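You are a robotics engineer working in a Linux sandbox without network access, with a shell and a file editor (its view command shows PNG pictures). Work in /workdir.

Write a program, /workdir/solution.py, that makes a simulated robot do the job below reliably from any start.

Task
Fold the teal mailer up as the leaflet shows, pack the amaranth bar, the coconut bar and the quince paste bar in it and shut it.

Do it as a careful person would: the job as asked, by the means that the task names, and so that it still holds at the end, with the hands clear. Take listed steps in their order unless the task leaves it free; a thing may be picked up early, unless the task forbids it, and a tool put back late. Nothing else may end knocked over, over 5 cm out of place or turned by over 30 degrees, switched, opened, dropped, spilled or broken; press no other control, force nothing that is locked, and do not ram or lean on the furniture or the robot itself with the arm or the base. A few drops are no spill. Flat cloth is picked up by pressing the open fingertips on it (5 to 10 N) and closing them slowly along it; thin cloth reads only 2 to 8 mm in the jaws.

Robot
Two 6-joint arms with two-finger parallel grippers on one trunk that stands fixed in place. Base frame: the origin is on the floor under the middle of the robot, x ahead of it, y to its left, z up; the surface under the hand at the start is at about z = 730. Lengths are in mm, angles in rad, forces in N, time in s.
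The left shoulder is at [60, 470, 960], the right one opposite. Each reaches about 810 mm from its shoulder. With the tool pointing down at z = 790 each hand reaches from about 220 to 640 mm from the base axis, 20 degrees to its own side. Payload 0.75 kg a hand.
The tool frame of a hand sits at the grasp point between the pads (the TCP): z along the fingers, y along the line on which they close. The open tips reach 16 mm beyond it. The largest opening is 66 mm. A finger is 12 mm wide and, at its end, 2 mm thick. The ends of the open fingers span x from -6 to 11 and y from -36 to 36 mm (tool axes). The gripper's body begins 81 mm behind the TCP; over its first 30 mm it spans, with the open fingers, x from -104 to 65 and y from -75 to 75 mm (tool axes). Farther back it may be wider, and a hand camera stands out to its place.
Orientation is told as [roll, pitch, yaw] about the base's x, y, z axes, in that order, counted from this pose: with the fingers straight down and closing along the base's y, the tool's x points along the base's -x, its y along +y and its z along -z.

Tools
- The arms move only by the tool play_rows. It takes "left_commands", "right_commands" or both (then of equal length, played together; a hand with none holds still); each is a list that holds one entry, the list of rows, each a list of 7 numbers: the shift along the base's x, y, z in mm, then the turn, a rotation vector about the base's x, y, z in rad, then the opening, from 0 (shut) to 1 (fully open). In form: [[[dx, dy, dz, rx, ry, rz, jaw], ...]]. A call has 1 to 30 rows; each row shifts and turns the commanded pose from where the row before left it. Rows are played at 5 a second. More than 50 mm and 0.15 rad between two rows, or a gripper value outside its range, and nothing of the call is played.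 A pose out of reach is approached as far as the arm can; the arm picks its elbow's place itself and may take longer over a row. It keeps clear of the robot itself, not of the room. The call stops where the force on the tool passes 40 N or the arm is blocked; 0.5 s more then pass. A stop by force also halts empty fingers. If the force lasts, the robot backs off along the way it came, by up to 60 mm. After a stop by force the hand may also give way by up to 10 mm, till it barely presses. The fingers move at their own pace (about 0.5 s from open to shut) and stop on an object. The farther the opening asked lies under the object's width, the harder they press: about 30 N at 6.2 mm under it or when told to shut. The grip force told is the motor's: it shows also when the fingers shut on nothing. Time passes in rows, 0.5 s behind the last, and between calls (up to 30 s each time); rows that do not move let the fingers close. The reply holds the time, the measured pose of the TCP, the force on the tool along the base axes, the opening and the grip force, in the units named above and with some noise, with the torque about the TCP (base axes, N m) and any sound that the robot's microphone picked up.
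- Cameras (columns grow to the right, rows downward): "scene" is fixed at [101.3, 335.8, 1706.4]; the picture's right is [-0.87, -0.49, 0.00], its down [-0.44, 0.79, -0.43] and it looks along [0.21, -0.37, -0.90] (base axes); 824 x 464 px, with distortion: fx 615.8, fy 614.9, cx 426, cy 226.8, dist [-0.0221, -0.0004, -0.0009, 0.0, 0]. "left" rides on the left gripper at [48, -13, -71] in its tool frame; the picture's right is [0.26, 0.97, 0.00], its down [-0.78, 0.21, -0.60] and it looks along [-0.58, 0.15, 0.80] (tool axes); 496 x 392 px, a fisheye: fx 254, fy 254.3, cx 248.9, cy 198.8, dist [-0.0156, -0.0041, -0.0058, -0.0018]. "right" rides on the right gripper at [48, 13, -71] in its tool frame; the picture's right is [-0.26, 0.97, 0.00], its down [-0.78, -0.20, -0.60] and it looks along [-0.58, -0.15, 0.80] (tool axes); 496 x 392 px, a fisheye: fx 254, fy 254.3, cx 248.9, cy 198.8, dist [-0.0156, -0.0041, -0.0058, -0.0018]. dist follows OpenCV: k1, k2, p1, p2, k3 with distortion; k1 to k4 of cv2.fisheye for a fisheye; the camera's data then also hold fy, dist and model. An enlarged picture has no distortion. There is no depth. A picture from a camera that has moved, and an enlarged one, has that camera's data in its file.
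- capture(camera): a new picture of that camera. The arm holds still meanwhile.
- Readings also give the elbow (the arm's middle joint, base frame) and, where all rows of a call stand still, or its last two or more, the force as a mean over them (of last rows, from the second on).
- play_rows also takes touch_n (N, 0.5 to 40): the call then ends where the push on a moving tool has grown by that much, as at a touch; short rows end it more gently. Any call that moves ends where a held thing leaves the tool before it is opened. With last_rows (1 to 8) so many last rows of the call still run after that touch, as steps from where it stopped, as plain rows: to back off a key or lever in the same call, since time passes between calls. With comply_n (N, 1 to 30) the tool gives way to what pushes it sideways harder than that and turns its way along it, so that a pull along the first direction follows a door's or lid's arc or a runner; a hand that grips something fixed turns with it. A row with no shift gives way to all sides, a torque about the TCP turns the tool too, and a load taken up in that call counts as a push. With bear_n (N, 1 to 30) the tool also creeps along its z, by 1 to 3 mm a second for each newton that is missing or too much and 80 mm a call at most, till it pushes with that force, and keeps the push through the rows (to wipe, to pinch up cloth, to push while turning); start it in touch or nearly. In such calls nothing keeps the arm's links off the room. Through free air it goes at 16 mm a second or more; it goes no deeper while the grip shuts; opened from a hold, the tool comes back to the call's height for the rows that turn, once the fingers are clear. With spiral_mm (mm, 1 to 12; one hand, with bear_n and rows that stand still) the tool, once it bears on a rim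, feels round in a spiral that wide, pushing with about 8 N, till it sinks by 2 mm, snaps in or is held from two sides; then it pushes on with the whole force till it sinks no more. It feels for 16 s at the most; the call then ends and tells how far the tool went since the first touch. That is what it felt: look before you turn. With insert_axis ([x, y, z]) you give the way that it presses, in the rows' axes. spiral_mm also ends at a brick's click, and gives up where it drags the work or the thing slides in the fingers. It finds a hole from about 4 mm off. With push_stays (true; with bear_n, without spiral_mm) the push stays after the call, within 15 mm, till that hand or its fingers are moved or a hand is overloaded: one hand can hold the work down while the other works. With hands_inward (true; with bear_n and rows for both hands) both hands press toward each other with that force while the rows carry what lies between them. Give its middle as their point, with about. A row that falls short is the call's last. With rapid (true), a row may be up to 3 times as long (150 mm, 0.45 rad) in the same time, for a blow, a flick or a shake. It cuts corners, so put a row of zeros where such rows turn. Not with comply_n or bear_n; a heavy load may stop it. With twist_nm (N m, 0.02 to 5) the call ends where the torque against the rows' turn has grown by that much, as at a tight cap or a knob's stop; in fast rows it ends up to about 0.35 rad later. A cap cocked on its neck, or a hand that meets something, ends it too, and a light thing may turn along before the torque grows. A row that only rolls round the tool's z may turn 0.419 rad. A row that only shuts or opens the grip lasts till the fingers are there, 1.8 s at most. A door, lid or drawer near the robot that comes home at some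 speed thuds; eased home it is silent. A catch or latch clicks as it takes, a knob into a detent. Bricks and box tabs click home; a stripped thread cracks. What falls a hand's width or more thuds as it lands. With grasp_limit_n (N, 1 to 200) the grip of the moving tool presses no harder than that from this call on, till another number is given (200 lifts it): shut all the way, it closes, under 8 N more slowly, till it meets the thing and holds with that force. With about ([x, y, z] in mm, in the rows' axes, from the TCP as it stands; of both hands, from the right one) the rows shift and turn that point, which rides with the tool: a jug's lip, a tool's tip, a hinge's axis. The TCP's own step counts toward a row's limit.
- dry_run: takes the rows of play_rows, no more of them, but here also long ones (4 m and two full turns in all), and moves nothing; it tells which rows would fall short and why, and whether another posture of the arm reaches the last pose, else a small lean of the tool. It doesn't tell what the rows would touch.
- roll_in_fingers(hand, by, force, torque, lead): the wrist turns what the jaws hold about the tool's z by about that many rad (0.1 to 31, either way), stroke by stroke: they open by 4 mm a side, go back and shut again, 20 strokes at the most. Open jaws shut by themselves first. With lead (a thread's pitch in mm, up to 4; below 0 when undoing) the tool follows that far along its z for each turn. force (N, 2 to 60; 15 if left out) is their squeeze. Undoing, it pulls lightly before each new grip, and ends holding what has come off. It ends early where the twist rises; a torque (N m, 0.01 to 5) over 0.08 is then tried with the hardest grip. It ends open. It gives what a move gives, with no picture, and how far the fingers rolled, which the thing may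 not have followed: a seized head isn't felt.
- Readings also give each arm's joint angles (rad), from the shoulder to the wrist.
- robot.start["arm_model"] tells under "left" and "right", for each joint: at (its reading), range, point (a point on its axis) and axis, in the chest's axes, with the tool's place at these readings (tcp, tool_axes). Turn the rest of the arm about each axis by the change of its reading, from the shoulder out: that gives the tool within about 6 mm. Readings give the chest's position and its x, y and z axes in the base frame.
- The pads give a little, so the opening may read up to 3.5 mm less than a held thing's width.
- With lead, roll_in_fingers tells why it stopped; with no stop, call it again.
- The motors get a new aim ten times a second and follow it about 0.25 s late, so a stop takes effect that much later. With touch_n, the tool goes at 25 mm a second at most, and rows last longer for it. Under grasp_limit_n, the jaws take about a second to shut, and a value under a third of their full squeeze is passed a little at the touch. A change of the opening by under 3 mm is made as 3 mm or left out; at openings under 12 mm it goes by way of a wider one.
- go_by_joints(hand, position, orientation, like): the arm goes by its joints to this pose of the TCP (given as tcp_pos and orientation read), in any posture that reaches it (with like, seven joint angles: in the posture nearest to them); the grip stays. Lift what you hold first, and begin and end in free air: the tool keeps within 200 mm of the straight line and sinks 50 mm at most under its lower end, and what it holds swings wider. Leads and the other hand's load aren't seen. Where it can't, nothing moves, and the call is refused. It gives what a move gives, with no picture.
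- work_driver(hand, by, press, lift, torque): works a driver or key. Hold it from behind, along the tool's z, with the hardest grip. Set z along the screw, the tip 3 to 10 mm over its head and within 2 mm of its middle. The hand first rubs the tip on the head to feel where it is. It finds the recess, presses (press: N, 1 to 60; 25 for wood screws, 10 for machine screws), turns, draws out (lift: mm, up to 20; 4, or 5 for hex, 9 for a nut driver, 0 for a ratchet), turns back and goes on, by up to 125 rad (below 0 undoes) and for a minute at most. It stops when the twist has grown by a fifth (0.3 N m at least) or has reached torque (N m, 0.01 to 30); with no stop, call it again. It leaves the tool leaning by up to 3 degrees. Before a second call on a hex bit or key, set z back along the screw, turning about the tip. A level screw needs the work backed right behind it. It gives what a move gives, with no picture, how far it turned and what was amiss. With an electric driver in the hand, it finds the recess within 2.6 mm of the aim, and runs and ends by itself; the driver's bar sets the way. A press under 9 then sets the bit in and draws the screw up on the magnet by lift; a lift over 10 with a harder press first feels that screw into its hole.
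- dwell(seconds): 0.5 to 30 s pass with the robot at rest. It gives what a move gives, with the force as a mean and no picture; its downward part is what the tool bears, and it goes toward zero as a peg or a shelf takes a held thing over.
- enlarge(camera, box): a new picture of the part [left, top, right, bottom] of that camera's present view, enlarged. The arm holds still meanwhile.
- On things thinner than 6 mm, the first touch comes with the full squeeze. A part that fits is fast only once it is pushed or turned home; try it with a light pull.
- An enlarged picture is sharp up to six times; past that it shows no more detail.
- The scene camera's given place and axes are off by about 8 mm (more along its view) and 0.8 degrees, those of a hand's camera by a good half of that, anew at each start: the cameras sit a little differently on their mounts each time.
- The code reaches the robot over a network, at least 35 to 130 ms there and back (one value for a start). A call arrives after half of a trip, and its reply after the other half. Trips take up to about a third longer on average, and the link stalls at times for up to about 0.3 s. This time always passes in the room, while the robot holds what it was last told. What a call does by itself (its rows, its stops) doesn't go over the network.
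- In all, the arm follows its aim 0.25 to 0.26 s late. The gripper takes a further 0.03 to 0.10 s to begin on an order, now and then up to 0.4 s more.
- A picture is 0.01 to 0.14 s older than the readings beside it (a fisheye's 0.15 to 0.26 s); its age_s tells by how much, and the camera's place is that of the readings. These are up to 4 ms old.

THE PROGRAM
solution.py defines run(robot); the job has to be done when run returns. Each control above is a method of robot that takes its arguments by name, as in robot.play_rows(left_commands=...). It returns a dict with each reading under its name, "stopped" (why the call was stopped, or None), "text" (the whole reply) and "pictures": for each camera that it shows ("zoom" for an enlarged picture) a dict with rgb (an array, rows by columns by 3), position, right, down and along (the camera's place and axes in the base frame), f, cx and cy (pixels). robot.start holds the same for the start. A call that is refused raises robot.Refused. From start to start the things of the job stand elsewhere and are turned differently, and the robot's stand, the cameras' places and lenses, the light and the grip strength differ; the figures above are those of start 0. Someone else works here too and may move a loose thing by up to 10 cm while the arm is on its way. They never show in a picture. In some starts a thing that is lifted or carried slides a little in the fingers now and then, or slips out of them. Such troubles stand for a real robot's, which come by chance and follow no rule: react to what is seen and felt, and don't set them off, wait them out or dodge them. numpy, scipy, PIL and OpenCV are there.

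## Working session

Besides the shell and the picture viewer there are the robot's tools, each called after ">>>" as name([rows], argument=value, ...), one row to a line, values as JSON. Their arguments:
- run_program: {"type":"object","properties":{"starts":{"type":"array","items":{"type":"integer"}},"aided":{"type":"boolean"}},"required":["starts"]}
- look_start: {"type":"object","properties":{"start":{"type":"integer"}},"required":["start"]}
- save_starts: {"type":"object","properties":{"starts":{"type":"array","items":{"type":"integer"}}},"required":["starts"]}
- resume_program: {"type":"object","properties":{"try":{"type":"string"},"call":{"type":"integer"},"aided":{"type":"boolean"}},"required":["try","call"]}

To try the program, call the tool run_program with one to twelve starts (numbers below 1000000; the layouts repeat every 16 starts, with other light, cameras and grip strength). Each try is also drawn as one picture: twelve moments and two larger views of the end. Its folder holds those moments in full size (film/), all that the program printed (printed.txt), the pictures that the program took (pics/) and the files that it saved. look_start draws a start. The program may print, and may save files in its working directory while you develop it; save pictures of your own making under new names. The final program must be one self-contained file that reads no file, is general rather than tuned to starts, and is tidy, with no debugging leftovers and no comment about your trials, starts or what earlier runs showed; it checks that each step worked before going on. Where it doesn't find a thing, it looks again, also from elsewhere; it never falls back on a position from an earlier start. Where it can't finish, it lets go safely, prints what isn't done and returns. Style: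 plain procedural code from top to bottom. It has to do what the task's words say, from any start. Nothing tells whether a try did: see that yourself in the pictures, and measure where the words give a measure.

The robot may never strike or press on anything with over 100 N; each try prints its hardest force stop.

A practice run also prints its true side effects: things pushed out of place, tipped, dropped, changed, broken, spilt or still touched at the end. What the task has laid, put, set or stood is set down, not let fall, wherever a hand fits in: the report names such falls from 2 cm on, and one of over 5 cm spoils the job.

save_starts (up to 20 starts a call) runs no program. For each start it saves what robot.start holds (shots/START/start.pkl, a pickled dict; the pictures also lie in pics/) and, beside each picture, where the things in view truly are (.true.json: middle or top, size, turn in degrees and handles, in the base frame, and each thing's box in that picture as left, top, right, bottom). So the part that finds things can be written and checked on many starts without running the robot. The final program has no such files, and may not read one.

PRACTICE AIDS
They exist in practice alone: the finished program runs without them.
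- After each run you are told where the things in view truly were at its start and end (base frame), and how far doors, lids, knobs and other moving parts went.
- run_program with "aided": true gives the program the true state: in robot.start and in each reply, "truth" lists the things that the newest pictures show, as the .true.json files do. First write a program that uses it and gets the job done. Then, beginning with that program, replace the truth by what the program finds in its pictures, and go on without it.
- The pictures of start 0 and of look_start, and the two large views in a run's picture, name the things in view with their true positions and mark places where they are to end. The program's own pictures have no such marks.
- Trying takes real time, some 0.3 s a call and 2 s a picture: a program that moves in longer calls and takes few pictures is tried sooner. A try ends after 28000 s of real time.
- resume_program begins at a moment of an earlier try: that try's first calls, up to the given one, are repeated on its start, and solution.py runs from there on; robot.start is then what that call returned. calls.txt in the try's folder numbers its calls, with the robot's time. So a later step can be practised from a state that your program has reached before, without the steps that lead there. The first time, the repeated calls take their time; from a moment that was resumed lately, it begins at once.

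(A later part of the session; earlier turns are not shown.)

```bash
cd /workdir; cat src/c_see.py src/d_track.py
```

```text
# ---------------------------------------------------------------- pictures

def project(picture, points, camera):
    """Pixels of points, for a camera pose (place, axes) given in the points' frame."""
    q = (np.atleast_2d(points) - camera[0]) @ camera[1]
    model, k = picture.get('model'), picture.get('dist')
    if model == 'fisheye':
        off = np.hypot(q[:, 0], q[:, 1]) + 1e-9
        angle = np.arctan2(off, q[:, 2])
        x, y = q[:, :2].T * angle * np.polyval([*k[3::-1], 1], angle ** 2) / off
    else:
        x, y = q[:, :2].T / np.maximum(q[:, 2], 1e-3)
        if model is not None:
            r2 = np.minimum(x * x + y * y, 2)
            gain = 1 + r2 * (k[0] + r2 * (k[1] + r2 * k[4]))
            x, y = (x * gain + 2 * k[2] * x * y + k[3] * (r2 + 2 * x * x),
                    y * gain + k[2] * (r2 + 2 * y * y) + 2 * k[3] * x * y)
    return np.column_stack([picture['f'] * x + picture['cx'], picture.get('fy', picture['f']) * y + picture['cy']])


def told_camera(picture):
    axes = np.column_stack([picture['right'], picture['down'], picture['along']]).astype(float)
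    u, _, v = np.linalg.svd(axes)
    return np.array(picture['position'], float), u @ v


def sample(image, pixels):
    """Values of a one-channel image at pixels of any shape; nan outside it."""
    flat = pixels.reshape(-1, pixels.shape[-2], 2).astype(np.float32)
    values = cv2.remap(image, flat[..., 0], flat[..., 1], cv2.INTER_LINEAR, borderValue=float('nan'))
    return values.reshape(pixels.shape[:-1])


def arm_parts(hand, tip, turn, joints, width):
    """Clouds of points whose hulls enclose an arm: the fingers, the hand's body, the forearm and the upper arm."""
    def block(xs, ys, zs):
        return np.array([(x, y, z) for x in xs for y in ys for z in zs], float)

    def finger(side, ups):
        return np.vstack([block(np.linspace(-3 - .34 * up, 10 + .21 * up + 5 * (up > 50), 3),
                                side * (width / 2 + np.linspace(-1, min(2.5 + .41 * up, 25), 3)), [TIP[2] + 1 - up])
                          for up in ups])

    parts = [finger(side, ups) for side in (1, -1) for ups in ((0, 25, 50), (56, 70, 90))]
    body = [block((-25, 25), (-80, 80), (-100, -70)), block((-118, 68), (-32, 32), (-140, -68)),
            block((-38, 38), (-38, 38), (-205, -135))]
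    ball = block(*[(-45, 45)] * 3)
    wrist, elbow = tip - turn @ (TIP + 200 * UP), shoulder(hand) + about_z(-SIDE[hand] * joints[0]) @ about_y(joints[1]) @ LINKS[1]
    return ([(part - TIP) @ turn.T + tip for part in parts + body]
            + [np.vstack([ball + wrist, ball + elbow]), np.vstack([ball + elbow, ball + shoulder(hand)])])


def prepare(picture, camera, hiding):
    """Add per pixel the amounts of teal and of warm colour, their shares of the brightness,
    and how far the view is free of the `hiding` clouds."""
    image = cv2.GaussianBlur(picture['rgb'].astype(np.float32), (0, 0), .6)
    grey = (image.min(2) > .8 * image.max(2)) & (image.min(2) > 70) & (image.max(2) < 235)
    cast = np.median(image[grey], 0) if grey.sum() > 2000 else np.ones(3, np.float32)
    r, g, b = picture['channels'] = cv2.split(image * cast.mean() / cast)
    picture['teal'] = .6 * g + .4 * b - r, (np.minimum(g, 1.15 * b) - r) / (g + 25)
    picture['warm'] = r - np.minimum(g, b), 1.5 * (r - np.minimum(g, b)) / (r + 25)
    picture['free'] = free = np.full(r.shape, 9999, np.float32)
    for distance, cloud in sorted(((np.linalg.norm(cloud - camera[0], axis=1).min(), cloud) for cloud in hiding),
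                                  key=lambda pair: -pair[0]):
        cloud = (cloud[:, None] + cloud[None]).reshape(-1, 3) / 2
        ahead = (cloud - camera[0]) @ camera[1][:, 2] > .15 * np.linalg.norm(cloud - camera[0], axis=1)
        if ahead.sum() > 2:
            hull = cv2.convexHull(np.round(project(picture, cloud[ahead], camera)).astype(np.int32))
            cv2.fillConvexPoly(free, hull, float(distance))
    if picture.get('model') == 'fisheye':
        rows, columns = np.indices(r.shape)
        free[np.hypot(columns - picture['cx'], rows - picture['cy']) > .485 * r.shape[1]] = 0
    return picture


def edge_points(angles, chosen=slice(None)):
    """The sample points on the panels' rims, in the mailer's frame, and the rims' directions."""
    turns, shifts = (np.array(part)[EDGE_PANEL[chosen]] for part in zip(*panel_frames(angles).values()))
    return np.einsum('nij,nj->ni', turns, EDGE_POINT[chosen]) + shifts, np.einsum('nij,nj->ni', turns, EDGE_ALONG[chosen])


def first_hits(eye, points, angles):
    """For rays from the eye through points: how far the card is (1 at the point), and whether it is teal there."""
    nearest, teal = np.full(len(points), np.inf), np.zeros(len(points), bool)
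    for panel, (turn, shift) in zip(PANELS.values(), panel_frames(angles).values()):
        source, rays = (eye - shift) @ turn, (points - eye) @ turn + 1e-9
        face = (np.clip(source[2], -HALF_CARD, HALF_CARD) - source[2]) / rays[:, 2]
        face[~inside(panel.outline, source[:2] + face[:, None] * rays[:, :2]) | (face <= 0)] = np.inf
        starts, steps = panel.outline - source[:2], np.roll(panel.outline, -1, 0) - panel.outline
        skew = rays[:, :1] * steps[:, 1] - rays[:, 1:2] * steps[:, 0]
        rim = (starts[:, 0] * steps[:, 1] - starts[:, 1] * steps[:, 0]) / skew
        share = (starts[:, 0] * rays[:, 1:2] - starts[:, 1] * rays[:, :1]) / skew
        rim[(np.abs(share - .5) > .5) | (np.abs(source[2] + rim * rays[:, 2:]) > HALF_CARD) | (rim <= 0)] = np.inf
        reach = np.minimum(face, rim.min(1))
        teal = np.where(reach < nearest, (face == reach) | panel.creased[rim.argmin(1)], teal)
        nearest = np.minimum(nearest, reach)
    return nearest, teal


def edge_pixels(picture, camera, angles):
    """For the rim points where teal is seen to end: their numbers, pixels, outward directions and pixels per mm."""
    points, along = edge_points(angles)
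    pixels, distance = project(picture, points, camera), np.linalg.norm(points - camera[0], axis=1)
    chosen = np.flatnonzero((sample(picture['free'], pixels[None])[0] > distance) & ((points - camera[0]) @ camera[1][:, 2] > 10))
    points, along, pixels, distance = points[chosen], along[chosen], pixels[chosen], distance[chosen]
    aside = np.cross((points - camera[0]) / distance[:, None], along)
    lengthwise = np.linalg.norm(aside, axis=1)
    aside /= lengthwise[:, None] + 1e-9
    reach, teal = (part.reshape(4, -1) for part in first_hits(
        camera[0], np.vstack([points + way * aside for way in (-1.8, -.4, .4, 1.8)]), angles))
    usable = ((teal[0] == teal[1]) & (teal[1] != teal[2]) & (teal[2] == teal[3]) & (lengthwise > .3)
              & (np.abs(reach[1:3] - 1).min(0) * distance < 6))
    tangent = project(picture, points + along, camera) - pixels
    across = np.column_stack([tangent[:, 1], -tangent[:, 0]]) / (np.linalg.norm(tangent, axis=1)[:, None] + 1e-9)
    across *= np.sign(((project(picture, points + aside, camera) - pixels) * across).sum(1) * (teal[1] - .5))[:, None]
    return chosen[usable], pixels[usable], across[usable], picture['f'] / distance[usable]


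def find_edges(colour, pixels, outward, reach):
    """From each pixel, the way along `outward` to where a colour ends; nan if not within `reach` pixels."""
    steps = np.arange(-np.ceil(reach.max()) - 3, np.ceil(reach.max()) + 3.1, .5)
    probes = pixels[:, None] + outward[:, None] * steps[None, :, None]
    amount, share = (sample(image, probes) for image in colour)
    middle = steps[5:-5]
    fall = np.nan_to_num(amount[:, 3:-7] - amount[:, 7:-3]) / (np.nan_to_num(amount[:, :-10]).clip(0) + 20)
    good = (share[:, :-10] > .2) & (np.minimum(share[:, 10:], share[:, 8:-2]) < .6 * share[:, :-10])
    score = np.where(good & (np.abs(middle) < reach[:, None] + .5), fall * np.exp(-.35 * (middle / reach[:, None]) ** 2), 0)
    best, rows = np.clip(score.argmax(1), 1, len(middle) - 2), np.arange(len(pixels))
    before, peak, after = fall[rows, best - 1], fall[rows, best], fall[rows, best + 1]
    fine = np.clip(.5 * (before - after) / np.minimum(before - 2 * peak + after, -1e-6), -1, 1)
    return np.where(score.max(1) > .12, middle[best] + .5 * fine, np.nan)


def fit_outline(picture, camera, angles, spread, loose=None, reaches=(12, 8, 5, 3, 2, 1.5), pivot=(0, 0, 0)):
    """Refine a camera's pose in the mailer's frame, and the crease angles named in `loose`.

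    `spread` tells how far the pose may be off (shifts in mm, turns about `pivot` in rad) and
    `loose` the same for angles. Gives the pose, the angles, the number of outline points that
    fit, and their share of those that should be seen."""
    names, pivot = list(loose or {}), np.asarray(pivot, float)
    spread = np.array([*spread, *[loose[name] for name in names]], float)
    nudges = np.diag([.02] * 3 + [1e-4] * 3 + [.02] * len(names))

    def state(x):
        turn = turn_by(x[3:6])
        return ((pivot + turn @ (camera[0] - pivot) + x[:3], turn @ camera[1]),
                {**angles, **{name: angles.get(name, 0) + change for name, change in zip(names, x[6:])}})

    def misses(x):
        pose, folded = state(x)
        return ((project(picture, edge_points(folded, chosen)[0], pose) - targets) * outward).sum(1) / noise

    x, fitting, expected = np.zeros(len(spread)), 0, 1
    for reach in reaches:
        chosen, pixels, outward, scale = edge_pixels(picture, *state(x))
        if len(chosen) < 8:
            break
        ways, expected = find_edges(picture['teal'], pixels, outward, np.clip(reach * scale, 2.5, 45)), len(chosen)
        targets = pixels + outward * np.nan_to_num(ways)[:, None]
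        found = ~np.isnan(ways) & (sample(picture['free'], (targets + 2 * outward)[None])[0] > picture['f'] / scale)
        chosen, targets, outward, noise = chosen[found], targets[found], outward[found], np.hypot(.6, .5 * scale[found])
        if len(chosen) < 8:
            break
        for _ in range(3):
            miss = misses(x)
            slopes = np.column_stack([(misses(x + nudge) - miss) / nudge.sum() for nudge in nudges])
            weight = .3 / (1 + (miss / max(reach / 2.5, .8)) ** 2)
            information = (slopes.T * weight) @ slopes + np.diag(spread ** -2)
            x = x - np.linalg.solve(information, (slopes.T * weight) @ miss + x / spread ** 2)
        fitting = int((np.abs(misses(x)) < 1.2).sum())
    return *state(x), fitting, fitting / expected


# The fingers as the hand's camera sees them: outline points in the tool frame and their directions.

def finger_outline(width):
    points, directions = [], []
    for side in (1, -1):
        face = width / 2 - .08
        for a in np.linspace(2, 36, 18):
            points.append([8.5 + .209 * a, side * (face + .99 + .408 * a), TIP[2] - a])
            directions.append([.209, side * .408, -1])
        for a in np.linspace(.15, .85, 7):
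            points.append([8.5 - 10.05 * a, side * face, TIP[2]])
            directions.append([1, 0, 0])
        for a in np.linspace(2, 44, 18):
            points.append([-1.55 - .339 * a, side * (face + .088 * a), TIP[2] - a])
            directions.append([.339, -side * .088, 1])
    return np.array(points), np.array(directions)


def measure_mount(hand, picture):
    """Where the hand's camera really sits in the tool frame, from the open fingers in its picture."""
    place, turn = read_pose(hand)
    told = told_camera(picture)
    nominal = ((told[0] - place) @ turn, turn.T @ told[1])
    points, directions = finger_outline(world.reply[hand + '_width'])

    def mount(x):
        return nominal[0] + x[:3], turn_by(x[3:]) @ nominal[1]

    def outline(x):
        pixels = project(picture, points, mount(x))
        tangent = project(picture, points + .1 * directions, mount(x)) - pixels
        across = np.column_stack([tangent[:, 1], -tangent[:, 0]]) / np.linalg.norm(tangent, axis=1)[:, None]
        middles = np.repeat(pixels.reshape(2, -1, 2).mean(1), len(points) // 2, 0)
        return pixels, across * np.sign(((pixels - middles) * across).sum(1))[:, None]

    def contrast(x):
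        pixels, out = outline(x)
        return np.nansum(np.clip(sample(shade, pixels + 3 * out) - sample(shade, pixels - 3 * out), -.5, .5))

    bright = cv2.GaussianBlur(picture['rgb'].astype(np.float32), (0, 0), .6).max(2)
    shade, sideways = np.log(bright + 30), np.arange(-10, 10.1, 1.25)
    x = max((np.r_[nominal[1] @ [a, b, c], 0, 0, 0] for a in sideways for b in sideways for c in (-9, -4.5, 0, 4.5, 9)),
            key=contrast)
    for reach in (7, 4, 2, 2):
        pixels, out = outline(x)
        steps = np.arange(-reach - 1, reach + 1.1, .25)
        values = sample(bright, pixels[:, None] + out[:, None] * steps[None, :, None])
        rise = np.nan_to_num(values[:, 4:] - values[:, :-4])
        targets, clear = pixels + out * steps[2:-2][rise.argmax(1), None], rise.max(1) > 8
        x = least_squares(lambda x: np.r_[((project(picture, points, mount(x)) - targets) * out).sum(1) * clear,
                                          x / [8, 8, 8, .008, .008, .008]],
                          x, loss='cauchy', f_scale=max(.7, reach / 5), x_scale=[1, 1, 1, .005, .005, .005]).x
    return mount(x)


# ---------------------------------------------------------------- keeping track of the mailer

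TABLE = 730.
GRID_STEP = 4.
GRID = np.stack(np.meshgrid(np.arange(-100, 1000, GRID_STEP), np.arange(-800, 600, GRID_STEP), indexing='ij'), -1)


def from_above(image, picture, camera, height):
    """An image laid out on the level plane at this height, one value per grid cell."""
    points = np.column_stack([GRID.reshape(-1, 2), np.full(GRID[..., 0].size, height)])
    pixels = project(picture, points, camera)
    pixels[(points - camera[0]) @ camera[1][:, 2] < 20] = -9
    return sample(image, pixels.reshape(GRID.shape))


def search_mailer(picture, camera, turns, radius):
    """The place whose outline covers the teal best, within `radius` of the present one, and how well."""
    teal = from_above(np.where(picture['free'] < 9999, np.nan, picture['teal'][1]), picture, camera, box.centre[2])
    evidence = np.where(np.isnan(teal), 0, np.where(teal > .22, 1, -.5)).astype(np.float32)
    far = np.linalg.norm(GRID - box.centre[:2], axis=2) > radius
    frames, eye, best = panel_frames(box.angles), camera[0] - box.centre, (-np.inf,)
    for change in turns:
        turn, shape = about_z(change) @ box.turn, np.zeros((161, 161), np.uint8)
        for name, panel in PANELS.items():
            corners = (np.pad(panel.outline, ((0, 0), (0, 1))) @ frames[name][0].T + frames[name][1]) @ turn.T
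            shadow = corners + (corners - eye) * corners[:, 2:] / (eye[2] - corners[:, 2:])
            cv2.fillPoly(shape, [np.round((shadow[:, 1::-1] / GRID_STEP + 80) * 16).astype(np.int32)], 1, shift=4)
        pattern = 2. * shape - cv2.dilate(shape, np.ones((11, 11), np.uint8))
        match = np.where(far, -np.inf, cv2.filter2D(evidence, -1, pattern.astype(np.float32), borderType=0))
        cell = np.unravel_index(match.argmax(), match.shape)
        if match[cell] > best[0]:
            best = (match[cell], np.array([*GRID[cell], box.centre[2]]), turn, match[cell] / shape.sum())
    return best[1:]


def in_box_frame(camera):
    return in_box(camera[0]), box.turn.T @ camera[1]


def hiding_parts(viewer=None):
    """The parts of the arms that can be in a camera's way; for a hand's own camera, only its fingers."""
    return [part for hand in SIDE for part in arm_parts(
        hand, *tip_pose(hand), read_joints(hand), world.reply[hand + '_width'])[:4 if hand == viewer else None]]


def scene_view():
    return prepare(world.robot.capture(camera='scene')['pictures']['scene'], world.scene_camera, hiding_parts())


def scene_zoom(points, margin):
    """An enlarged scene picture of these points and `margin` mm around them."""
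    picture = world.scene_picture
    height, width = picture['rgb'].shape[:2]
    pixels = project(picture, points, world.scene_camera)
    room = margin * picture['f'] / np.linalg.norm(np.mean(points, 0) - world.scene_camera[0])
    low, high = pixels.min(0) - room, pixels.max(0) + room
    half = np.array([width, height]) / 2 * np.clip(((high - low) / [width, height]).max(), 1 / 6, .99)
    middle = np.clip((low + high) / 2, half, [width, height] - half)
    area = [float(v) for v in (*(middle - half), *(middle + half))]
    return prepare(world.robot.enlarge(camera='scene', box=area)['pictures']['zoom'], world.scene_camera, hiding_parts())


def mailer_zoom(margin=25):
    return scene_zoom(edge_points(box.angles)[0] @ box.turn.T + box.centre, margin)


def set_box_by(seen, camera):
    """Put the mailer where a camera, seen at this pose in its frame, says."""
    box.turn = about_z(heading(camera[1] @ seen[1].T))
    box.centre = np.array([*(camera[0] - box.turn @ seen[0])[:2], box.centre[2]])


def doubts(loose):
    """How far each crease that has been bent may be from the angle that it is thought to have."""
    return {**{name: 4 for name, angle in box.angles.items() if angle}, **(loose or {})}


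def watch(loose=None, picture=None, shift=6.):
    """Measure the mailer's place and some crease angles with the scene camera."""
    picture = picture or mailer_zoom()
    seen, box.angles, fitting, share = fit_outline(
        picture, in_box_frame(world.scene_camera), box.angles, (shift, shift, .01, 1e-5, 1e-5, shift / 120), doubts(loose))
    set_box_by(seen, world.scene_camera)
    return fitting


def hand_view(hand):
    """A picture from the hand's camera at rest, and where that camera is thought to be."""
    time.sleep(.25)
    picture = world.robot.capture(camera=hand)['pictures'][hand]
    if not hasattr(arms[hand], 'mount'):
        arms[hand].mount = measure_mount(hand, picture)
    return prepare(picture, hand_camera(hand), hiding_parts(hand)), hand_camera(hand)


def hand_camera(hand):
    (tip, turn), mount = tip_pose(hand), arms[hand].mount
    return tip + turn @ (mount[0] - TIP), turn @ mount[1]


def tip_by_camera(hand, camera):
    mount = arms[hand].mount
    turn = camera[1] @ mount[1].T
    return camera[0] - turn @ (mount[0] - TIP), turn


def sighting_misses(hand, sightings, errors):
    misses = [errors / ERROR_SPREAD]
    for joints, seen_tip, seen_turn in sightings:
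        tip, turn = tip_at(hand, joints, errors)
        misses += [(tip - seen_tip) / 1.5, turn_of(turn @ seen_turn.T) / .008]
    return np.concatenate(misses)


def look(hand, loose=None):
    """Measure with the hand's camera where the mailer lies beside its fingertips, and some crease angles."""
    picture, camera = hand_view(hand)
    tip = tip_pose(hand)[0]
    seen, angles, fitting, share = fit_outline(picture, in_box_frame(camera), box.angles, (4, 4, 2, .012, .012, .025),
                                               doubts(loose), pivot=in_box(tip))
    seen_tip = tip_by_camera(hand, seen)[0]
    note('look', hand, fitting, round(share, 2), 'moved', seen_tip - in_box(tip), short({k: v - box.angles.get(k, 0) for k, v in angles.items()}))
    if fitting < 40 or share < .6:
        return False
    box.angles, box.turn = angles, about_z(heading(camera[1] @ seen[1].T))
    shift = tip - at(*seen_tip)
    box.centre, arms[hand].offset = box.centre + shift * [1, 1, 0], arms[hand].offset - shift * UP
    return True


# ---------------------------------------------------------------- getting ready

def aside(hand):
    return np.array([350., 290 * SIDE[hand] - 30, 960]), DOWN


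def stand_aside(*hands, jaw=None):
    travel_both({hand: (*aside(hand), jaw) for hand in hands or SIDE})


def begin(robot):
    world.robot, world.reply = robot, robot.start
    world.scene_picture = robot.start['pictures']['scene']
    world.scene_camera = told_camera(world.scene_picture)
    box.centre, box.turn, box.angles = np.array([400, -100, TABLE + HALF_CARD]), np.eye(3), {}
    for hand, arm in arms.items():
        arm.errors, arm.offset = np.zeros(12), np.zeros(3)
        arm.extra_leads = np.zeros((2, 6)) + [0, -.0066, .001, .001, -.001, 0]
        arm.jaw, arm.turn = .95, DOWN
        command_outright(hand, joints_for(hand, *aside(hand)))


def find_blank():
    """Find the flat blank in the scene picture; gives that camera's pose in the blank's frame."""
    box.centre, box.turn, quality = search_mailer(scene_view(), world.scene_camera, np.radians(np.arange(0, 360, 4)), 500)
    if quality < .35:
        raise GiveUp('the flat mailer is not to be seen')
    picture, seen = mailer_zoom(40), in_box_frame(world.scene_camera)
    seen = fit_outline(picture, seen, {}, (20, 20, 12, .005, .005, .05), reaches=(20, 14, 9, 6))[0]
    seen, _, fitting, share = fit_outline(picture, seen, {}, (20, 20, 12, .012, .012, .05))
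    note('scene', quality, fitting, share)
    return seen


def survey():
    """Look at the flat blank from several poses; that gives its place, the arms' errors and the scene camera's."""
    scene_seen, sightings = find_blank(), {hand: [] for hand in SIDE}
    middle = np.array([np.clip(box.centre[0], 330, 380), np.clip(box.centre[1], -110, -40), box.centre[2]])
    for hand, side in SIDE.items():
        for place, lean, spin in (((40, 70, 150), 18, 0), ((10, 20, 100), 35, -55), ((60, 50, 110), 25, 35)):
            travel(hand, middle + np.multiply(place, (1, side, 1)), leaning(lean, 100 * side, 180 + spin * side))
            picture, camera = hand_view(hand)
            centre, turn, _ = search_mailer(picture, camera, np.radians(np.arange(-10, 11, 2.5)), 70)
            seen = (camera[0] - centre) @ turn, turn.T @ camera[1]
            seen = fit_outline(picture, seen, {}, (15, 15, 12, .06, .06, .06), reaches=(25, 18, 12, 8))[0]
            seen, _, fitting, share = fit_outline(picture, seen, {}, (15, 15, 12, .06, .06, .06))
            note('survey', hand, fitting, share)
            if fitting >= 50:
                sightings[hand].append((read_joints(hand), *tip_by_camera(hand, seen)))
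        stand_aside(hand)
        if not sightings[hand]:
            raise GiveUp(f'the {hand} camera does not see the mailer')

    def placed(x, hand):
        return [(joints, x[:3] + about_z(x[3]) @ tip, about_z(x[3]) @ turn) for joints, tip, turn in sightings[hand]]

    def misses(x):
        return np.concatenate([[(x[2] - TABLE - HALF_CARD) / 3]] + [
            sighting_misses(hand, placed(x, hand), errors) for hand, errors in zip(SIDE, x[4:].reshape(2, -1))])

    x = least_squares(misses, np.r_[box.centre, heading(box.turn), np.zeros(24)], loss='soft_l1',
                      x_scale=np.r_[5, 5, 5, .02, ERROR_SPREAD, ERROR_SPREAD]).x
    box.centre, box.turn = x[:3], about_z(x[3])
    world.scene_camera = at(*scene_seen[0]), box.turn @ scene_seen[1]
    for hand, errors in zip(SIDE, x[4:].reshape(2, -1)):
        arms[hand].errors = errors
        note(hand, errors[:6] * 1e3, errors[6:], sighting_misses(hand, placed(x, hand), errors)[12:])
```

```bash
cd /workdir; cat src/e_drag.py src/f_fold.py src/g_sides.py src/h_lid.py src/i_bars.py
```

```text
# ---------------------------------------------------------------- moving the mailer on the table

FACING = -np.pi / 2                             # the lid points away from the robot
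PLATFORM = 262.                                 # nearer than this the hands meet the robot's platform
TRAILING = 9.                                   # how far a dragging fingertip stays behind its command
PRESS_SPOTS = [(-178, 0), (178, 0), (-113, 0), (113, 0), (-100, 80), (100, 80), (0, 236), (0, 160), (-50, -82), (50, -82), (0, 0)]


def in_easy_reach(hand, tip, turn):
    try:
        return joints_for(hand, tip, turn)[1] < SHOULDER_STOP - .05
    except GiveUp:
        return False


def pressing_turn(hand, tips):
    """The least outward lean at which the hand reaches all these places; None if there is none."""
    for lean in (18, 24, 30, 36):
        turn = leaning(lean, 100 * SIDE[hand], 180 - 40 * SIDE[hand])
        if all(tip[0] > PLATFORM + 15 and in_easy_reach(hand, tip, turn) for tip in tips[[0, len(tips) // 2, -1]]):
            return turn
    return None


def drag_plan(centre, angle, spots):
    """For each hand a spot to press, its way and the hand's turn, to slide the mailer to a new place."""
    parts = np.linspace(0, 1, int(max(np.linalg.norm(centre - box.centre) / 9, abs(angle) / .05)) + 2)
    ways = [np.array([box.centre + (centre - box.centre) * part + about_z(angle * part) @ box.turn @ [*spot, 0]
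                      for part in parts]) for spot in spots]
    usable = {hand: [(way, turn) for way in ways for turn in [pressing_turn(hand, way)] if turn is not None]
              for hand in SIDE}
    pairs = [(np.linalg.norm(a[0][0] - b[0][0]), {LEFT: a, RIGHT: b}) for a in usable[LEFT] for b in usable[RIGHT]
             if (a[0] - b[0])[:, 1].min() > 110 and np.linalg.norm(a[0][0] - b[0][0]) > 175]
    return max(pairs, key=lambda pair: pair[0])[1] if pairs else None


def drag(plan):
    travel_both({hand: (way[0] + 45 * UP, turn, 0) for hand, (way, turn) in plan.items()})
    play({hand: rows_to(hand, way[0] + 1.5 * UP, step=12) for hand, (way, _) in plan.items()})
    rows = {}
    for hand, (way, _) in plan.items():
        last = way[-1] - way[-2]
        slack = last * min(TRAILING, 3 * np.linalg.norm(way[-1] - way[0])) / (np.linalg.norm(last) + 1e-6)
        shifts = [np.zeros(3)] * 5 + list(np.diff(way, axis=0)) + [slack / 2] * 2 + [np.zeros(3)]
        rows[hand] = [[*map(float, shift), 0., 0., 0., 0.] for shift in shifts]
    play(rows, bear_n=6)
    for hand in SIDE:
        sb(hand, 'dragged'); note('   way end', in_box(plan[hand][0][-1]))
    play({hand: [[*map(float, 12 * UP - np.array(part[-2][:3]) * .5), 0., 0., 0., 0.]] * 5 for hand, part in rows.items()})
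    for hand in SIDE:
        resync(hand)


def find_again(radius, turn):
    box.centre, box.turn, quality = search_mailer(scene_view(), world.scene_camera,
                                                  np.radians(np.arange(-turn, turn + 1, 3)), radius)
    return watch()


def slide_to(x, y, spots=PRESS_SPOTS, near=8, square=3):
    """Slide the mailer, lid away from the robot, to this place, with a fingertip of each hand on it."""
    goal = np.array([x, y, box.centre[2]])
    for _ in range(7):
        angle = (FACING - heading(box.turn) + np.pi) % (2 * np.pi) - np.pi
        if np.linalg.norm(goal - box.centre) < near and abs(angle) < np.radians(square):
            return
        for turned, shifted in ((1, 1), (.5, 0), (.3, 0), (.5, .5), (0, 1), (.15, 0)):
            centre = box.centre + shifted * (goal - box.centre)
            plan = drag_plan(centre, turned * angle, spots) if abs(turned * angle) < 1 else None
            if plan:
                break
        else:
            raise GiveUp('the mailer lies where the hands can not slide it')
        drag(plan)
        box.centre, box.turn = centre, about_z(turned * angle) @ box.turn
        tell(f'aimed {turned} {shifted}')
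        find_again(80, 30)
        tell('dragged')
    raise GiveUp('the mailer does not slide to the working place')


# ---------------------------------------------------------------- raising panels

def toe(turn, jaw):
    """From between the fingers' ends to the lowest corner of the lower finger."""
    corners = np.array([(x, y * (jaw * OPENING / 2 + .5), 0) for x in (-5, 5) for y in (-1, 1)]) @ turn.T
    weights = np.exp(2 * (corners[:, 2].min() - corners[:, 2]))
    return weights @ corners / weights.sum()


def hold(hand, spot, turn, force=14):
    """Press the shut fingertips on a flat part of the mailer."""
    point = at(*own(hand, *spot, HALF_CARD))
    travel(hand, point - 95 * turn[:, 2], turn, 0)
    place_tip(hand, point - 9 * turn[:, 2], tries=1)
    touch_down(hand, point - toe(turn, 0), force)
    sb(hand, 'hold')


def toe_to_edge(hand, edge, out, force):
    """Set the lower finger on the table outside an edge and slide it in till it pushes on the edge."""
    arm = arms[hand]
    reach, foot = toe(arm.turn, arm.jaw), np.array([*edge[:2], box.centre[2] - HALF_CARD])
    place_tip(hand, foot + 8 * out + 8 * UP - reach)
    arm.offset = arm.offset + (foot[2] - reach[2] - touch_down(hand, foot + 8 * out - reach, 2.5)) * UP
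    play({hand: rows_to(hand, push=-6 * UP) + rows_to(hand, foot - reach, push=-2.5 * out - 6 * UP, step=4)
          + rows_to(hand, push=-force * out - 6 * UP)})


def swing(hand, way, pushes, step=9):
    """Lead the lower finger's end through these points."""
    reach = toe(arms[hand].turn, arms[hand].jaw)
    return play({hand: [row for point, push in zip(way, pushes)
                        for row in rows_to(hand, point - reach, push=push, step=step)]})


def prise(hand, creases, panel, edge, top, force):
    """Push on a flat panel's edge and carry it up; once it has slipped off, it stays a little raised."""
    outward = np.cross(UP, PANELS[panel].axis)
    parts = np.linspace(0, 1, 7)
    poses = [{crease: part * top / len(creases) for crease in creases} for part in parts]
    way = [on_panel(panel, edge, angles) for angles in poses]
    frames = [box.turn @ panel_frames({**box.angles, **angles})[panel][0] for angles in poses]
    toe_to_edge(hand, way[0], frames[0] @ outward, force)
    swing(hand, way[1:], [force * frame @ (.2 * part * UP - (1 + .3 * part) * outward)
                          for part, frame in zip(parts[1:], frames[1:])], 6)
    move(hand, way[-1] + frames[-1] @ (12 * outward - 12 * UP) - toe(arms[hand].turn, arms[hand].jaw), push=np.zeros(3), step=14)


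def behind(hand, panel, edge, angles, depth):
    """Where the lower finger's end is when it lies `depth` behind a panel's edge, and the way it pushes."""
    frame = box.turn @ panel_frames({**box.angles, **angles})[panel][0]
    inward, normal = frame @ np.cross(PANELS[panel].axis, UP), frame[:, 2]
    along = arms[hand].turn[:, 2] - frame @ PANELS[panel].axis * (arms[hand].turn[:, 2] @ frame @ PANELS[panel].axis)
    point = on_panel(panel, edge, angles) + depth * (unit(along) if along @ normal < 0 else inward)
    return np.array([*point[:2], max(point[2], box.centre[2] + 1)]), normal


def touching(panel, point, angles, turn, gap=0, fingers=(-1, 1)):
    """Where a finger's end is, or both shut, when it lies against a panel's outside and ends over this point."""
    edges = np.array([(x, side * y, -up) for up in range(0, 64, 3) for side in fingers
                      for x in (-5 - .339 * up, 5 + .209 * up) for y in (.088 * up, 1 + .408 * up)])
    edges = edges @ turn.T @ box.turn @ panel_frames({**box.angles, **angles})[panel][0] + point
    over = edges[inside(PANELS[panel].outline, edges), 2]
    return on_panel(panel, point - (over.max(initial=0) + HALF_CARD + gap) * UP, angles)


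# ---------------------------------------------------------------- the ears

def grip_front(hand):
    """Take the front wall between the fingers, near this hand's end of it."""
    turn = tool(hand, 37, 0, 180, (2, -90))

    def point():
        return on_panel('front', own(hand, 31, -97.5))

    travel(hand, at(*own(hand, 120, -70, 150)), turn, .5)
    travel(hand, point() - 50 * turn[:, 2], turn)
    look(hand)
    place_tip(hand, point(), tries=1)
    set_jaw(hand, 0, grasp_limit_n=30); shot(hand, 'gripped')


def carry(hand, x, y):
    """Slide the mailer by the wall in the fingers."""
    shift = np.array([x, y, box.centre[2]]) - box.centre
    move(hand, tip_pose(hand, arms[hand].joints)[0] + shift, step=10)
    box.centre = box.centre + shift


def let_go_front(hand):
    move(hand, push=np.zeros(3))
    set_jaw(hand, .4)
    draw_back(hand, 110)


def fold_ear(hand, end):
    """Push an ear round with the shut fingers, far enough for it to stay square."""
    name = f'{hand} {end} ear'
    turn = tool(hand, 45, -27, -54) if end == 'back' else tool(hand, 43, -10, -50)

    def place(angle, gap=0):
        height = 51.5 + np.interp(angle, [30, 110], [12, 34])
        return touching(name, own(hand, 118, height if end == 'back' else -height), {name: angle}, turn, gap)

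    travel(hand, place(0, 8) - 70 * turn[:, 2], turn, 0)
    look(hand)
    place_tip(hand, place(0, 8), tries=1)
    move(hand, *[place(angle) for angle in (0, 23, 47, 70, 90, 112, 133, 155)], step=9)
    wait(15)
    move(hand, *[place(angle, 3) for angle in (130, 105, 80)], step=12)
    draw_back(hand, 70)
    box.angles[name] = 90; shot(hand, name)


def nudge_back(hand):
    """Bring the back wall upright again by a push on the lid."""
    turn = tool(hand, 38, 0, 0, (8, 90))

    def place(angle, gap=0):
        return touching('lid', own(hand, 30, 195), {'back': angle}, turn, gap)

    travel(hand, at(*own(hand, 170, 70, 190)), turn, 0)
    travel(hand, place(60, 6) - 45 * turn[:, 2], turn)
    place_tip(hand, place(60, 6), tries=1)
    move(hand, *[place(angle) for angle in (70, 80, 91)], step=9); shot(hand, 'nudging')
    move(hand, place(78, 3), step=12)
    draw_back(hand, 60)
    box.angles['back'] = 85; shot(hand, 'nudged')
    travel(hand, at(*own(hand, 190, 30, 190)), turn)


# ---------------------------------------------------------------- the side walls

def rolled(hand, outer, roll):
    return {hand + ' outer': outer, hand + ' top': .35 * roll, hand + ' inner': .65 * roll}


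def raise_side(hand, force):
    """Prise the side's free edge off the table, get behind it and crease the side wall."""
    inner, edge, out = hand + ' inner', own(hand, 205.6, -27, -HALF_CARD), box.turn @ own(hand, 1, 0)
    box.angles.update(rolled(hand, 0, 0))
    travel(hand, at(*own(hand, 200, -27, 70)), tool(hand, 10, 0, 90), .6)
    look(hand)
    prise(hand, [hand + ' top', inner], inner, edge, 56, force)
    box.angles[inner] = 12; shot(hand, 'prised')
    turn = tool(hand, 18, 0, 88, (3, -90))
    move(hand, behind(hand, inner, edge, {}, 15)[0] + 14 * out - toe(turn, .6), turn=turn, step=14)
    poses = [(0, 12), (11, 23), (22, 32), (34, 32), (45, 32), (60, 32), (75, 34), (90, 35), (90, 45), (90, 56)]
    way = [behind(hand, inner, edge, rolled(hand, *pose), 15) for pose in poses]
    swing(hand, [point for point, _ in way], [1.5 * normal for _, normal in way], 12); shot(hand, 'up')
    wait(3)
    way = [behind(hand, inner, edge - 3 * UP, rolled(hand, *pose), 12)[0] for pose in ((90, 45), (70, 35), (45, 30))]
    swing(hand, way, np.zeros((3, 3)), 16)
    lift(hand, 40)
    box.angles.update(rolled(hand, 50, 30)); shot(hand, 'raised')


def roll_side(hand):
    """Stand the side wall up, roll its inner wall over the ears and pinch it till the tab clicks."""
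    inner, side, y = hand + ' inner', SIDE[hand], -18

    def leading(outer, roll, gap=0):
        turn = tool(hand, 20, 0, 90, (np.interp(outer, [50, 86], [2, 10]), -90))
        end = touching(inner, own(hand, 172, y), rolled(hand, outer, roll), turn, gap, (side,))
        return end - side * turn[:, 1] * 14, turn, 28 / OPENING

    def astride(x, z, width, lean):
        turn = tool(hand, lean, 0, 90, (10, -90))
        return at(*own(hand, x, y, z)) - side * turn[:, 1] * width / 2, turn, width / OPENING

    tip, turn, jaw = leading(35, 25, 12)
    travel(hand, tip + 60 * UP + 22 * box.turn @ own(hand, 1, 0), turn, jaw)
    shot(hand, 'over')
    place_tip(hand, *leading(35, 25, 12), tries=1)
    play({hand: [row for pose in ((50, 30), (70, 35), (86, 42)) for row in rows_to(hand, *leading(*pose), step=9)]},
         grasp_limit_n=14); shot(hand, 'landed')
    for *pose, push in ((71, 72, 28, 20, 5), (70, 61, 28, 20, 9), (70, 49, 24, 14, 9), (69, 38, 21, 6, 7),
                        (63, 30, 26, 3, 4), (56, 13, 30, 0, 2)):
        play({hand: rows_to(hand, *astride(*pose), push=-push * UP, step=4)}); shot(hand, 'plunge')
    play({hand: rows_to(hand, at(*own(hand, 77, y - 4, 16)), jaw=.2, push=np.zeros(3), step=2) + rows_to(hand) * 2}, grasp_limit_n=30); shot(hand, 'half')
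    for push in (14, 22):
        move(hand, push=-push * UP); shot(hand, 'down')
        play({hand: rows_to(hand, at(*own(hand, 80, y - 4, 16)), jaw=0, step=2) + rows_to(hand) * 6}); shot(hand, f'pinch {push}')
    move(hand, push=np.zeros(3))
    set_jaw(hand, .4)
    box.angles.update({hand + ' outer': 90, hand + ' top': 81, inner: 98})
    leave_wall(hand)


def leave_wall(hand):
    anchor(hand)
    move(hand, at(*own(hand, 80, -32, 75)), at(*own(hand, 110, -45, 120)), step=14); shot(hand, 'left wall')


# ---------------------------------------------------------------- the lid

def fold_wing(hand, top=165):
    """Push a wing round with the shut fingers, which turn along with it."""
    name, lid = hand + ' wing', box.angles['lid']

    def pose(angle, give=0, gap=0):
        toward = np.interp(angle, [20, 130], [30, -16])
        turn = tool(hand, 64, toward, 88 + toward)
        return touching(name, own(hand, 110, 148), {name: angle, 'lid': lid + give}, turn, gap), turn

    tip, turn = pose(0, 0, 10)
    travel(hand, at(*own(hand, 220, 40, 150)), turn, 0)
    travel(hand, tip - 40 * turn[:, 2], turn)
    look(hand)
    place_tip(hand, *pose(0, 0, 10), tries=1)
    for part in (((0, 0), (20, 8), (45, 10)), ((70, 7), (90, 3)), ((115, -2), (140, -6), (top, -9))):
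        play({hand: [row for stop in part for row in rows_to(hand, *pose(*stop), step=9)]}); shot(hand, 'wing')
    wait(15)
    move(hand, *[pose(angle, -4, 3)[0] for angle in (135, 110, 85)], step=12)
    draw_back(hand, 70)
    box.angles[name] = 95; shot(hand, name)


# ---------------------------------------------------------------- finding the bars

BAR_HEIGHT = 16.
BARS = {'amaranth bar': SimpleNamespace(size=np.array([90., 36]), hue=.9),
        'coconut bar': SimpleNamespace(size=np.array([90., 32]), hue=-.45),
        'quince paste bar': SimpleNamespace(size=np.array([80., 36]), hue=.35)}


def footprint(size, yaw):
    """A rectangle's share of each cell, on a small grid round its middle."""
    cells = (np.stack(np.indices((41, 41)), -1) - 20) * GRID_STEP @ about_z(yaw)[:2, :2]
    return np.clip((np.divide(size, 2) - np.abs(cells)) / GRID_STEP + .5, 0, 1).prod(2).astype(np.float32)


def summed(image, pattern):
    return cv2.filter2D(image.astype(np.float32), -1, pattern, borderType=cv2.BORDER_CONSTANT)


def fit_bar(picture, camera, size, pose, foot):
    """Refine a bar's x, y and yaw by its outline; gives them and the share of the outline that fits."""
    steps = np.linspace(-.42, .42, 12)
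    rim = np.array([(u, v, 0, 0, np.sign(v), 0) for v in (-.5, .5) for u in steps]
                   + [(u, v, 0, np.sign(u), 0, 0) for u in (-.5, .5) for v in steps[1:-1:2] + .04]) * [*size, 1, 1, 1, 1]

    def outline(x):
        points, out = rim[:, :3] @ about_z(x[2]).T + [x[0], x[1], foot], rim[:, 3:] @ about_z(x[2]).T
        points[:, 2] += BAR_HEIGHT * (((camera[0] - points) * out).sum(1) < 0)
        pixels = project(picture, points, camera)
        tangent = project(picture, points + np.cross(UP, out), camera) - pixels
        return pixels, np.column_stack([-tangent[:, 1], tangent[:, 0]]) / np.linalg.norm(tangent, axis=1)[:, None]

    def misses(x):
        return ((outline(x)[0] - targets) * outward).sum(1)[found] / scale

    distance = np.linalg.norm([pose[0], pose[1], foot] - camera[0])
    scale, start = picture['f'] / distance, np.array(pose)
    for reach in (9, 5, 2.5):
        pixels, outward = outline(pose)
        ways = find_edges(picture['warm'], pixels, outward, np.full(len(rim), max(reach * scale, 2.5)))
        targets = pixels + outward * np.nan_to_num(ways)[:, None]
        found = ~np.isnan(ways) & (sample(picture['free'], (targets + 2 * outward)[None])[0] > distance)
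        pose = least_squares(lambda x: np.r_[misses(x), (x - start) / [10, 10, .2]], pose, loss='cauchy', x_scale=[1, 1, .02]).x
    return pose, (np.abs(misses(pose)) < 1.3 + 1 / scale).sum() / len(rim)


def bars_in(picture, camera):
    """The bars that lie on the table in a picture: for each its x, y, yaw and how well it fits."""
    def laid_out(image):
        return from_above(np.where(picture['free'] < 9999, np.nan, image), picture, camera, TABLE + .7 * BAR_HEIGHT)

    warm, (_, green, blue) = np.nan_to_num(laid_out(picture['warm'][1])).clip(0, .4), picture['channels']
    amount, yellow = np.nan_to_num(laid_out(picture['warm'][0])), np.nan_to_num(laid_out(green - blue))
    yaws, scores, found = np.radians(np.arange(0, 180, 10)), [], {}
    for yaw in yaws:
        rim = footprint((86, 35), yaw) - footprint((62, 19), yaw)
        ring = footprint((112, 57), yaw) - footprint((96, 43), yaw)
        scores.append(summed(warm, rim / rim.sum() - ring / ring.sum()))
    best = np.max(scores, 0)
    for cell in np.argwhere((best > .12) & (best == cv2.dilate(best, np.ones((9, 9), np.uint8)))):
        yaw = yaws[np.argmax(scores, 0)[tuple(cell)]]
        ends = footprint((80, 22), yaw) - footprint((56, 22), yaw)
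        hue = summed(yellow, ends)[tuple(cell)] / max(summed(amount, ends)[tuple(cell)], 1)
        name = min(BARS, key=lambda name: abs(BARS[name].hue - hue))
        pose, share = fit_bar(picture, camera, BARS[name].size, np.array([*GRID[tuple(cell)], yaw]), TABLE)
        DBG.append((name, hue, best[tuple(cell)], pose, share))
        if share > max(.62, found.get(name, (0, 0))[1]):
            found[name] = pose, share
    return found


def bare_table(picture, camera):
    """Per cell: 1 where the picture shows the bare table or the flat mailer, 0 where something else, nan where nothing."""
    channels = np.array(picture['channels'])
    bright = np.log(channels.mean(0) + 30)
    even = cv2.morphologyEx(bright, cv2.MORPH_GRADIENT, np.ones((3, 3))) < .13
    grey = np.ptp(channels, axis=0) < .14 * (channels.max(0) + 25)
    return from_above(np.where(picture['free'] < 9999, np.nan, even & grey).astype(np.float32), picture, camera, TABLE)
```

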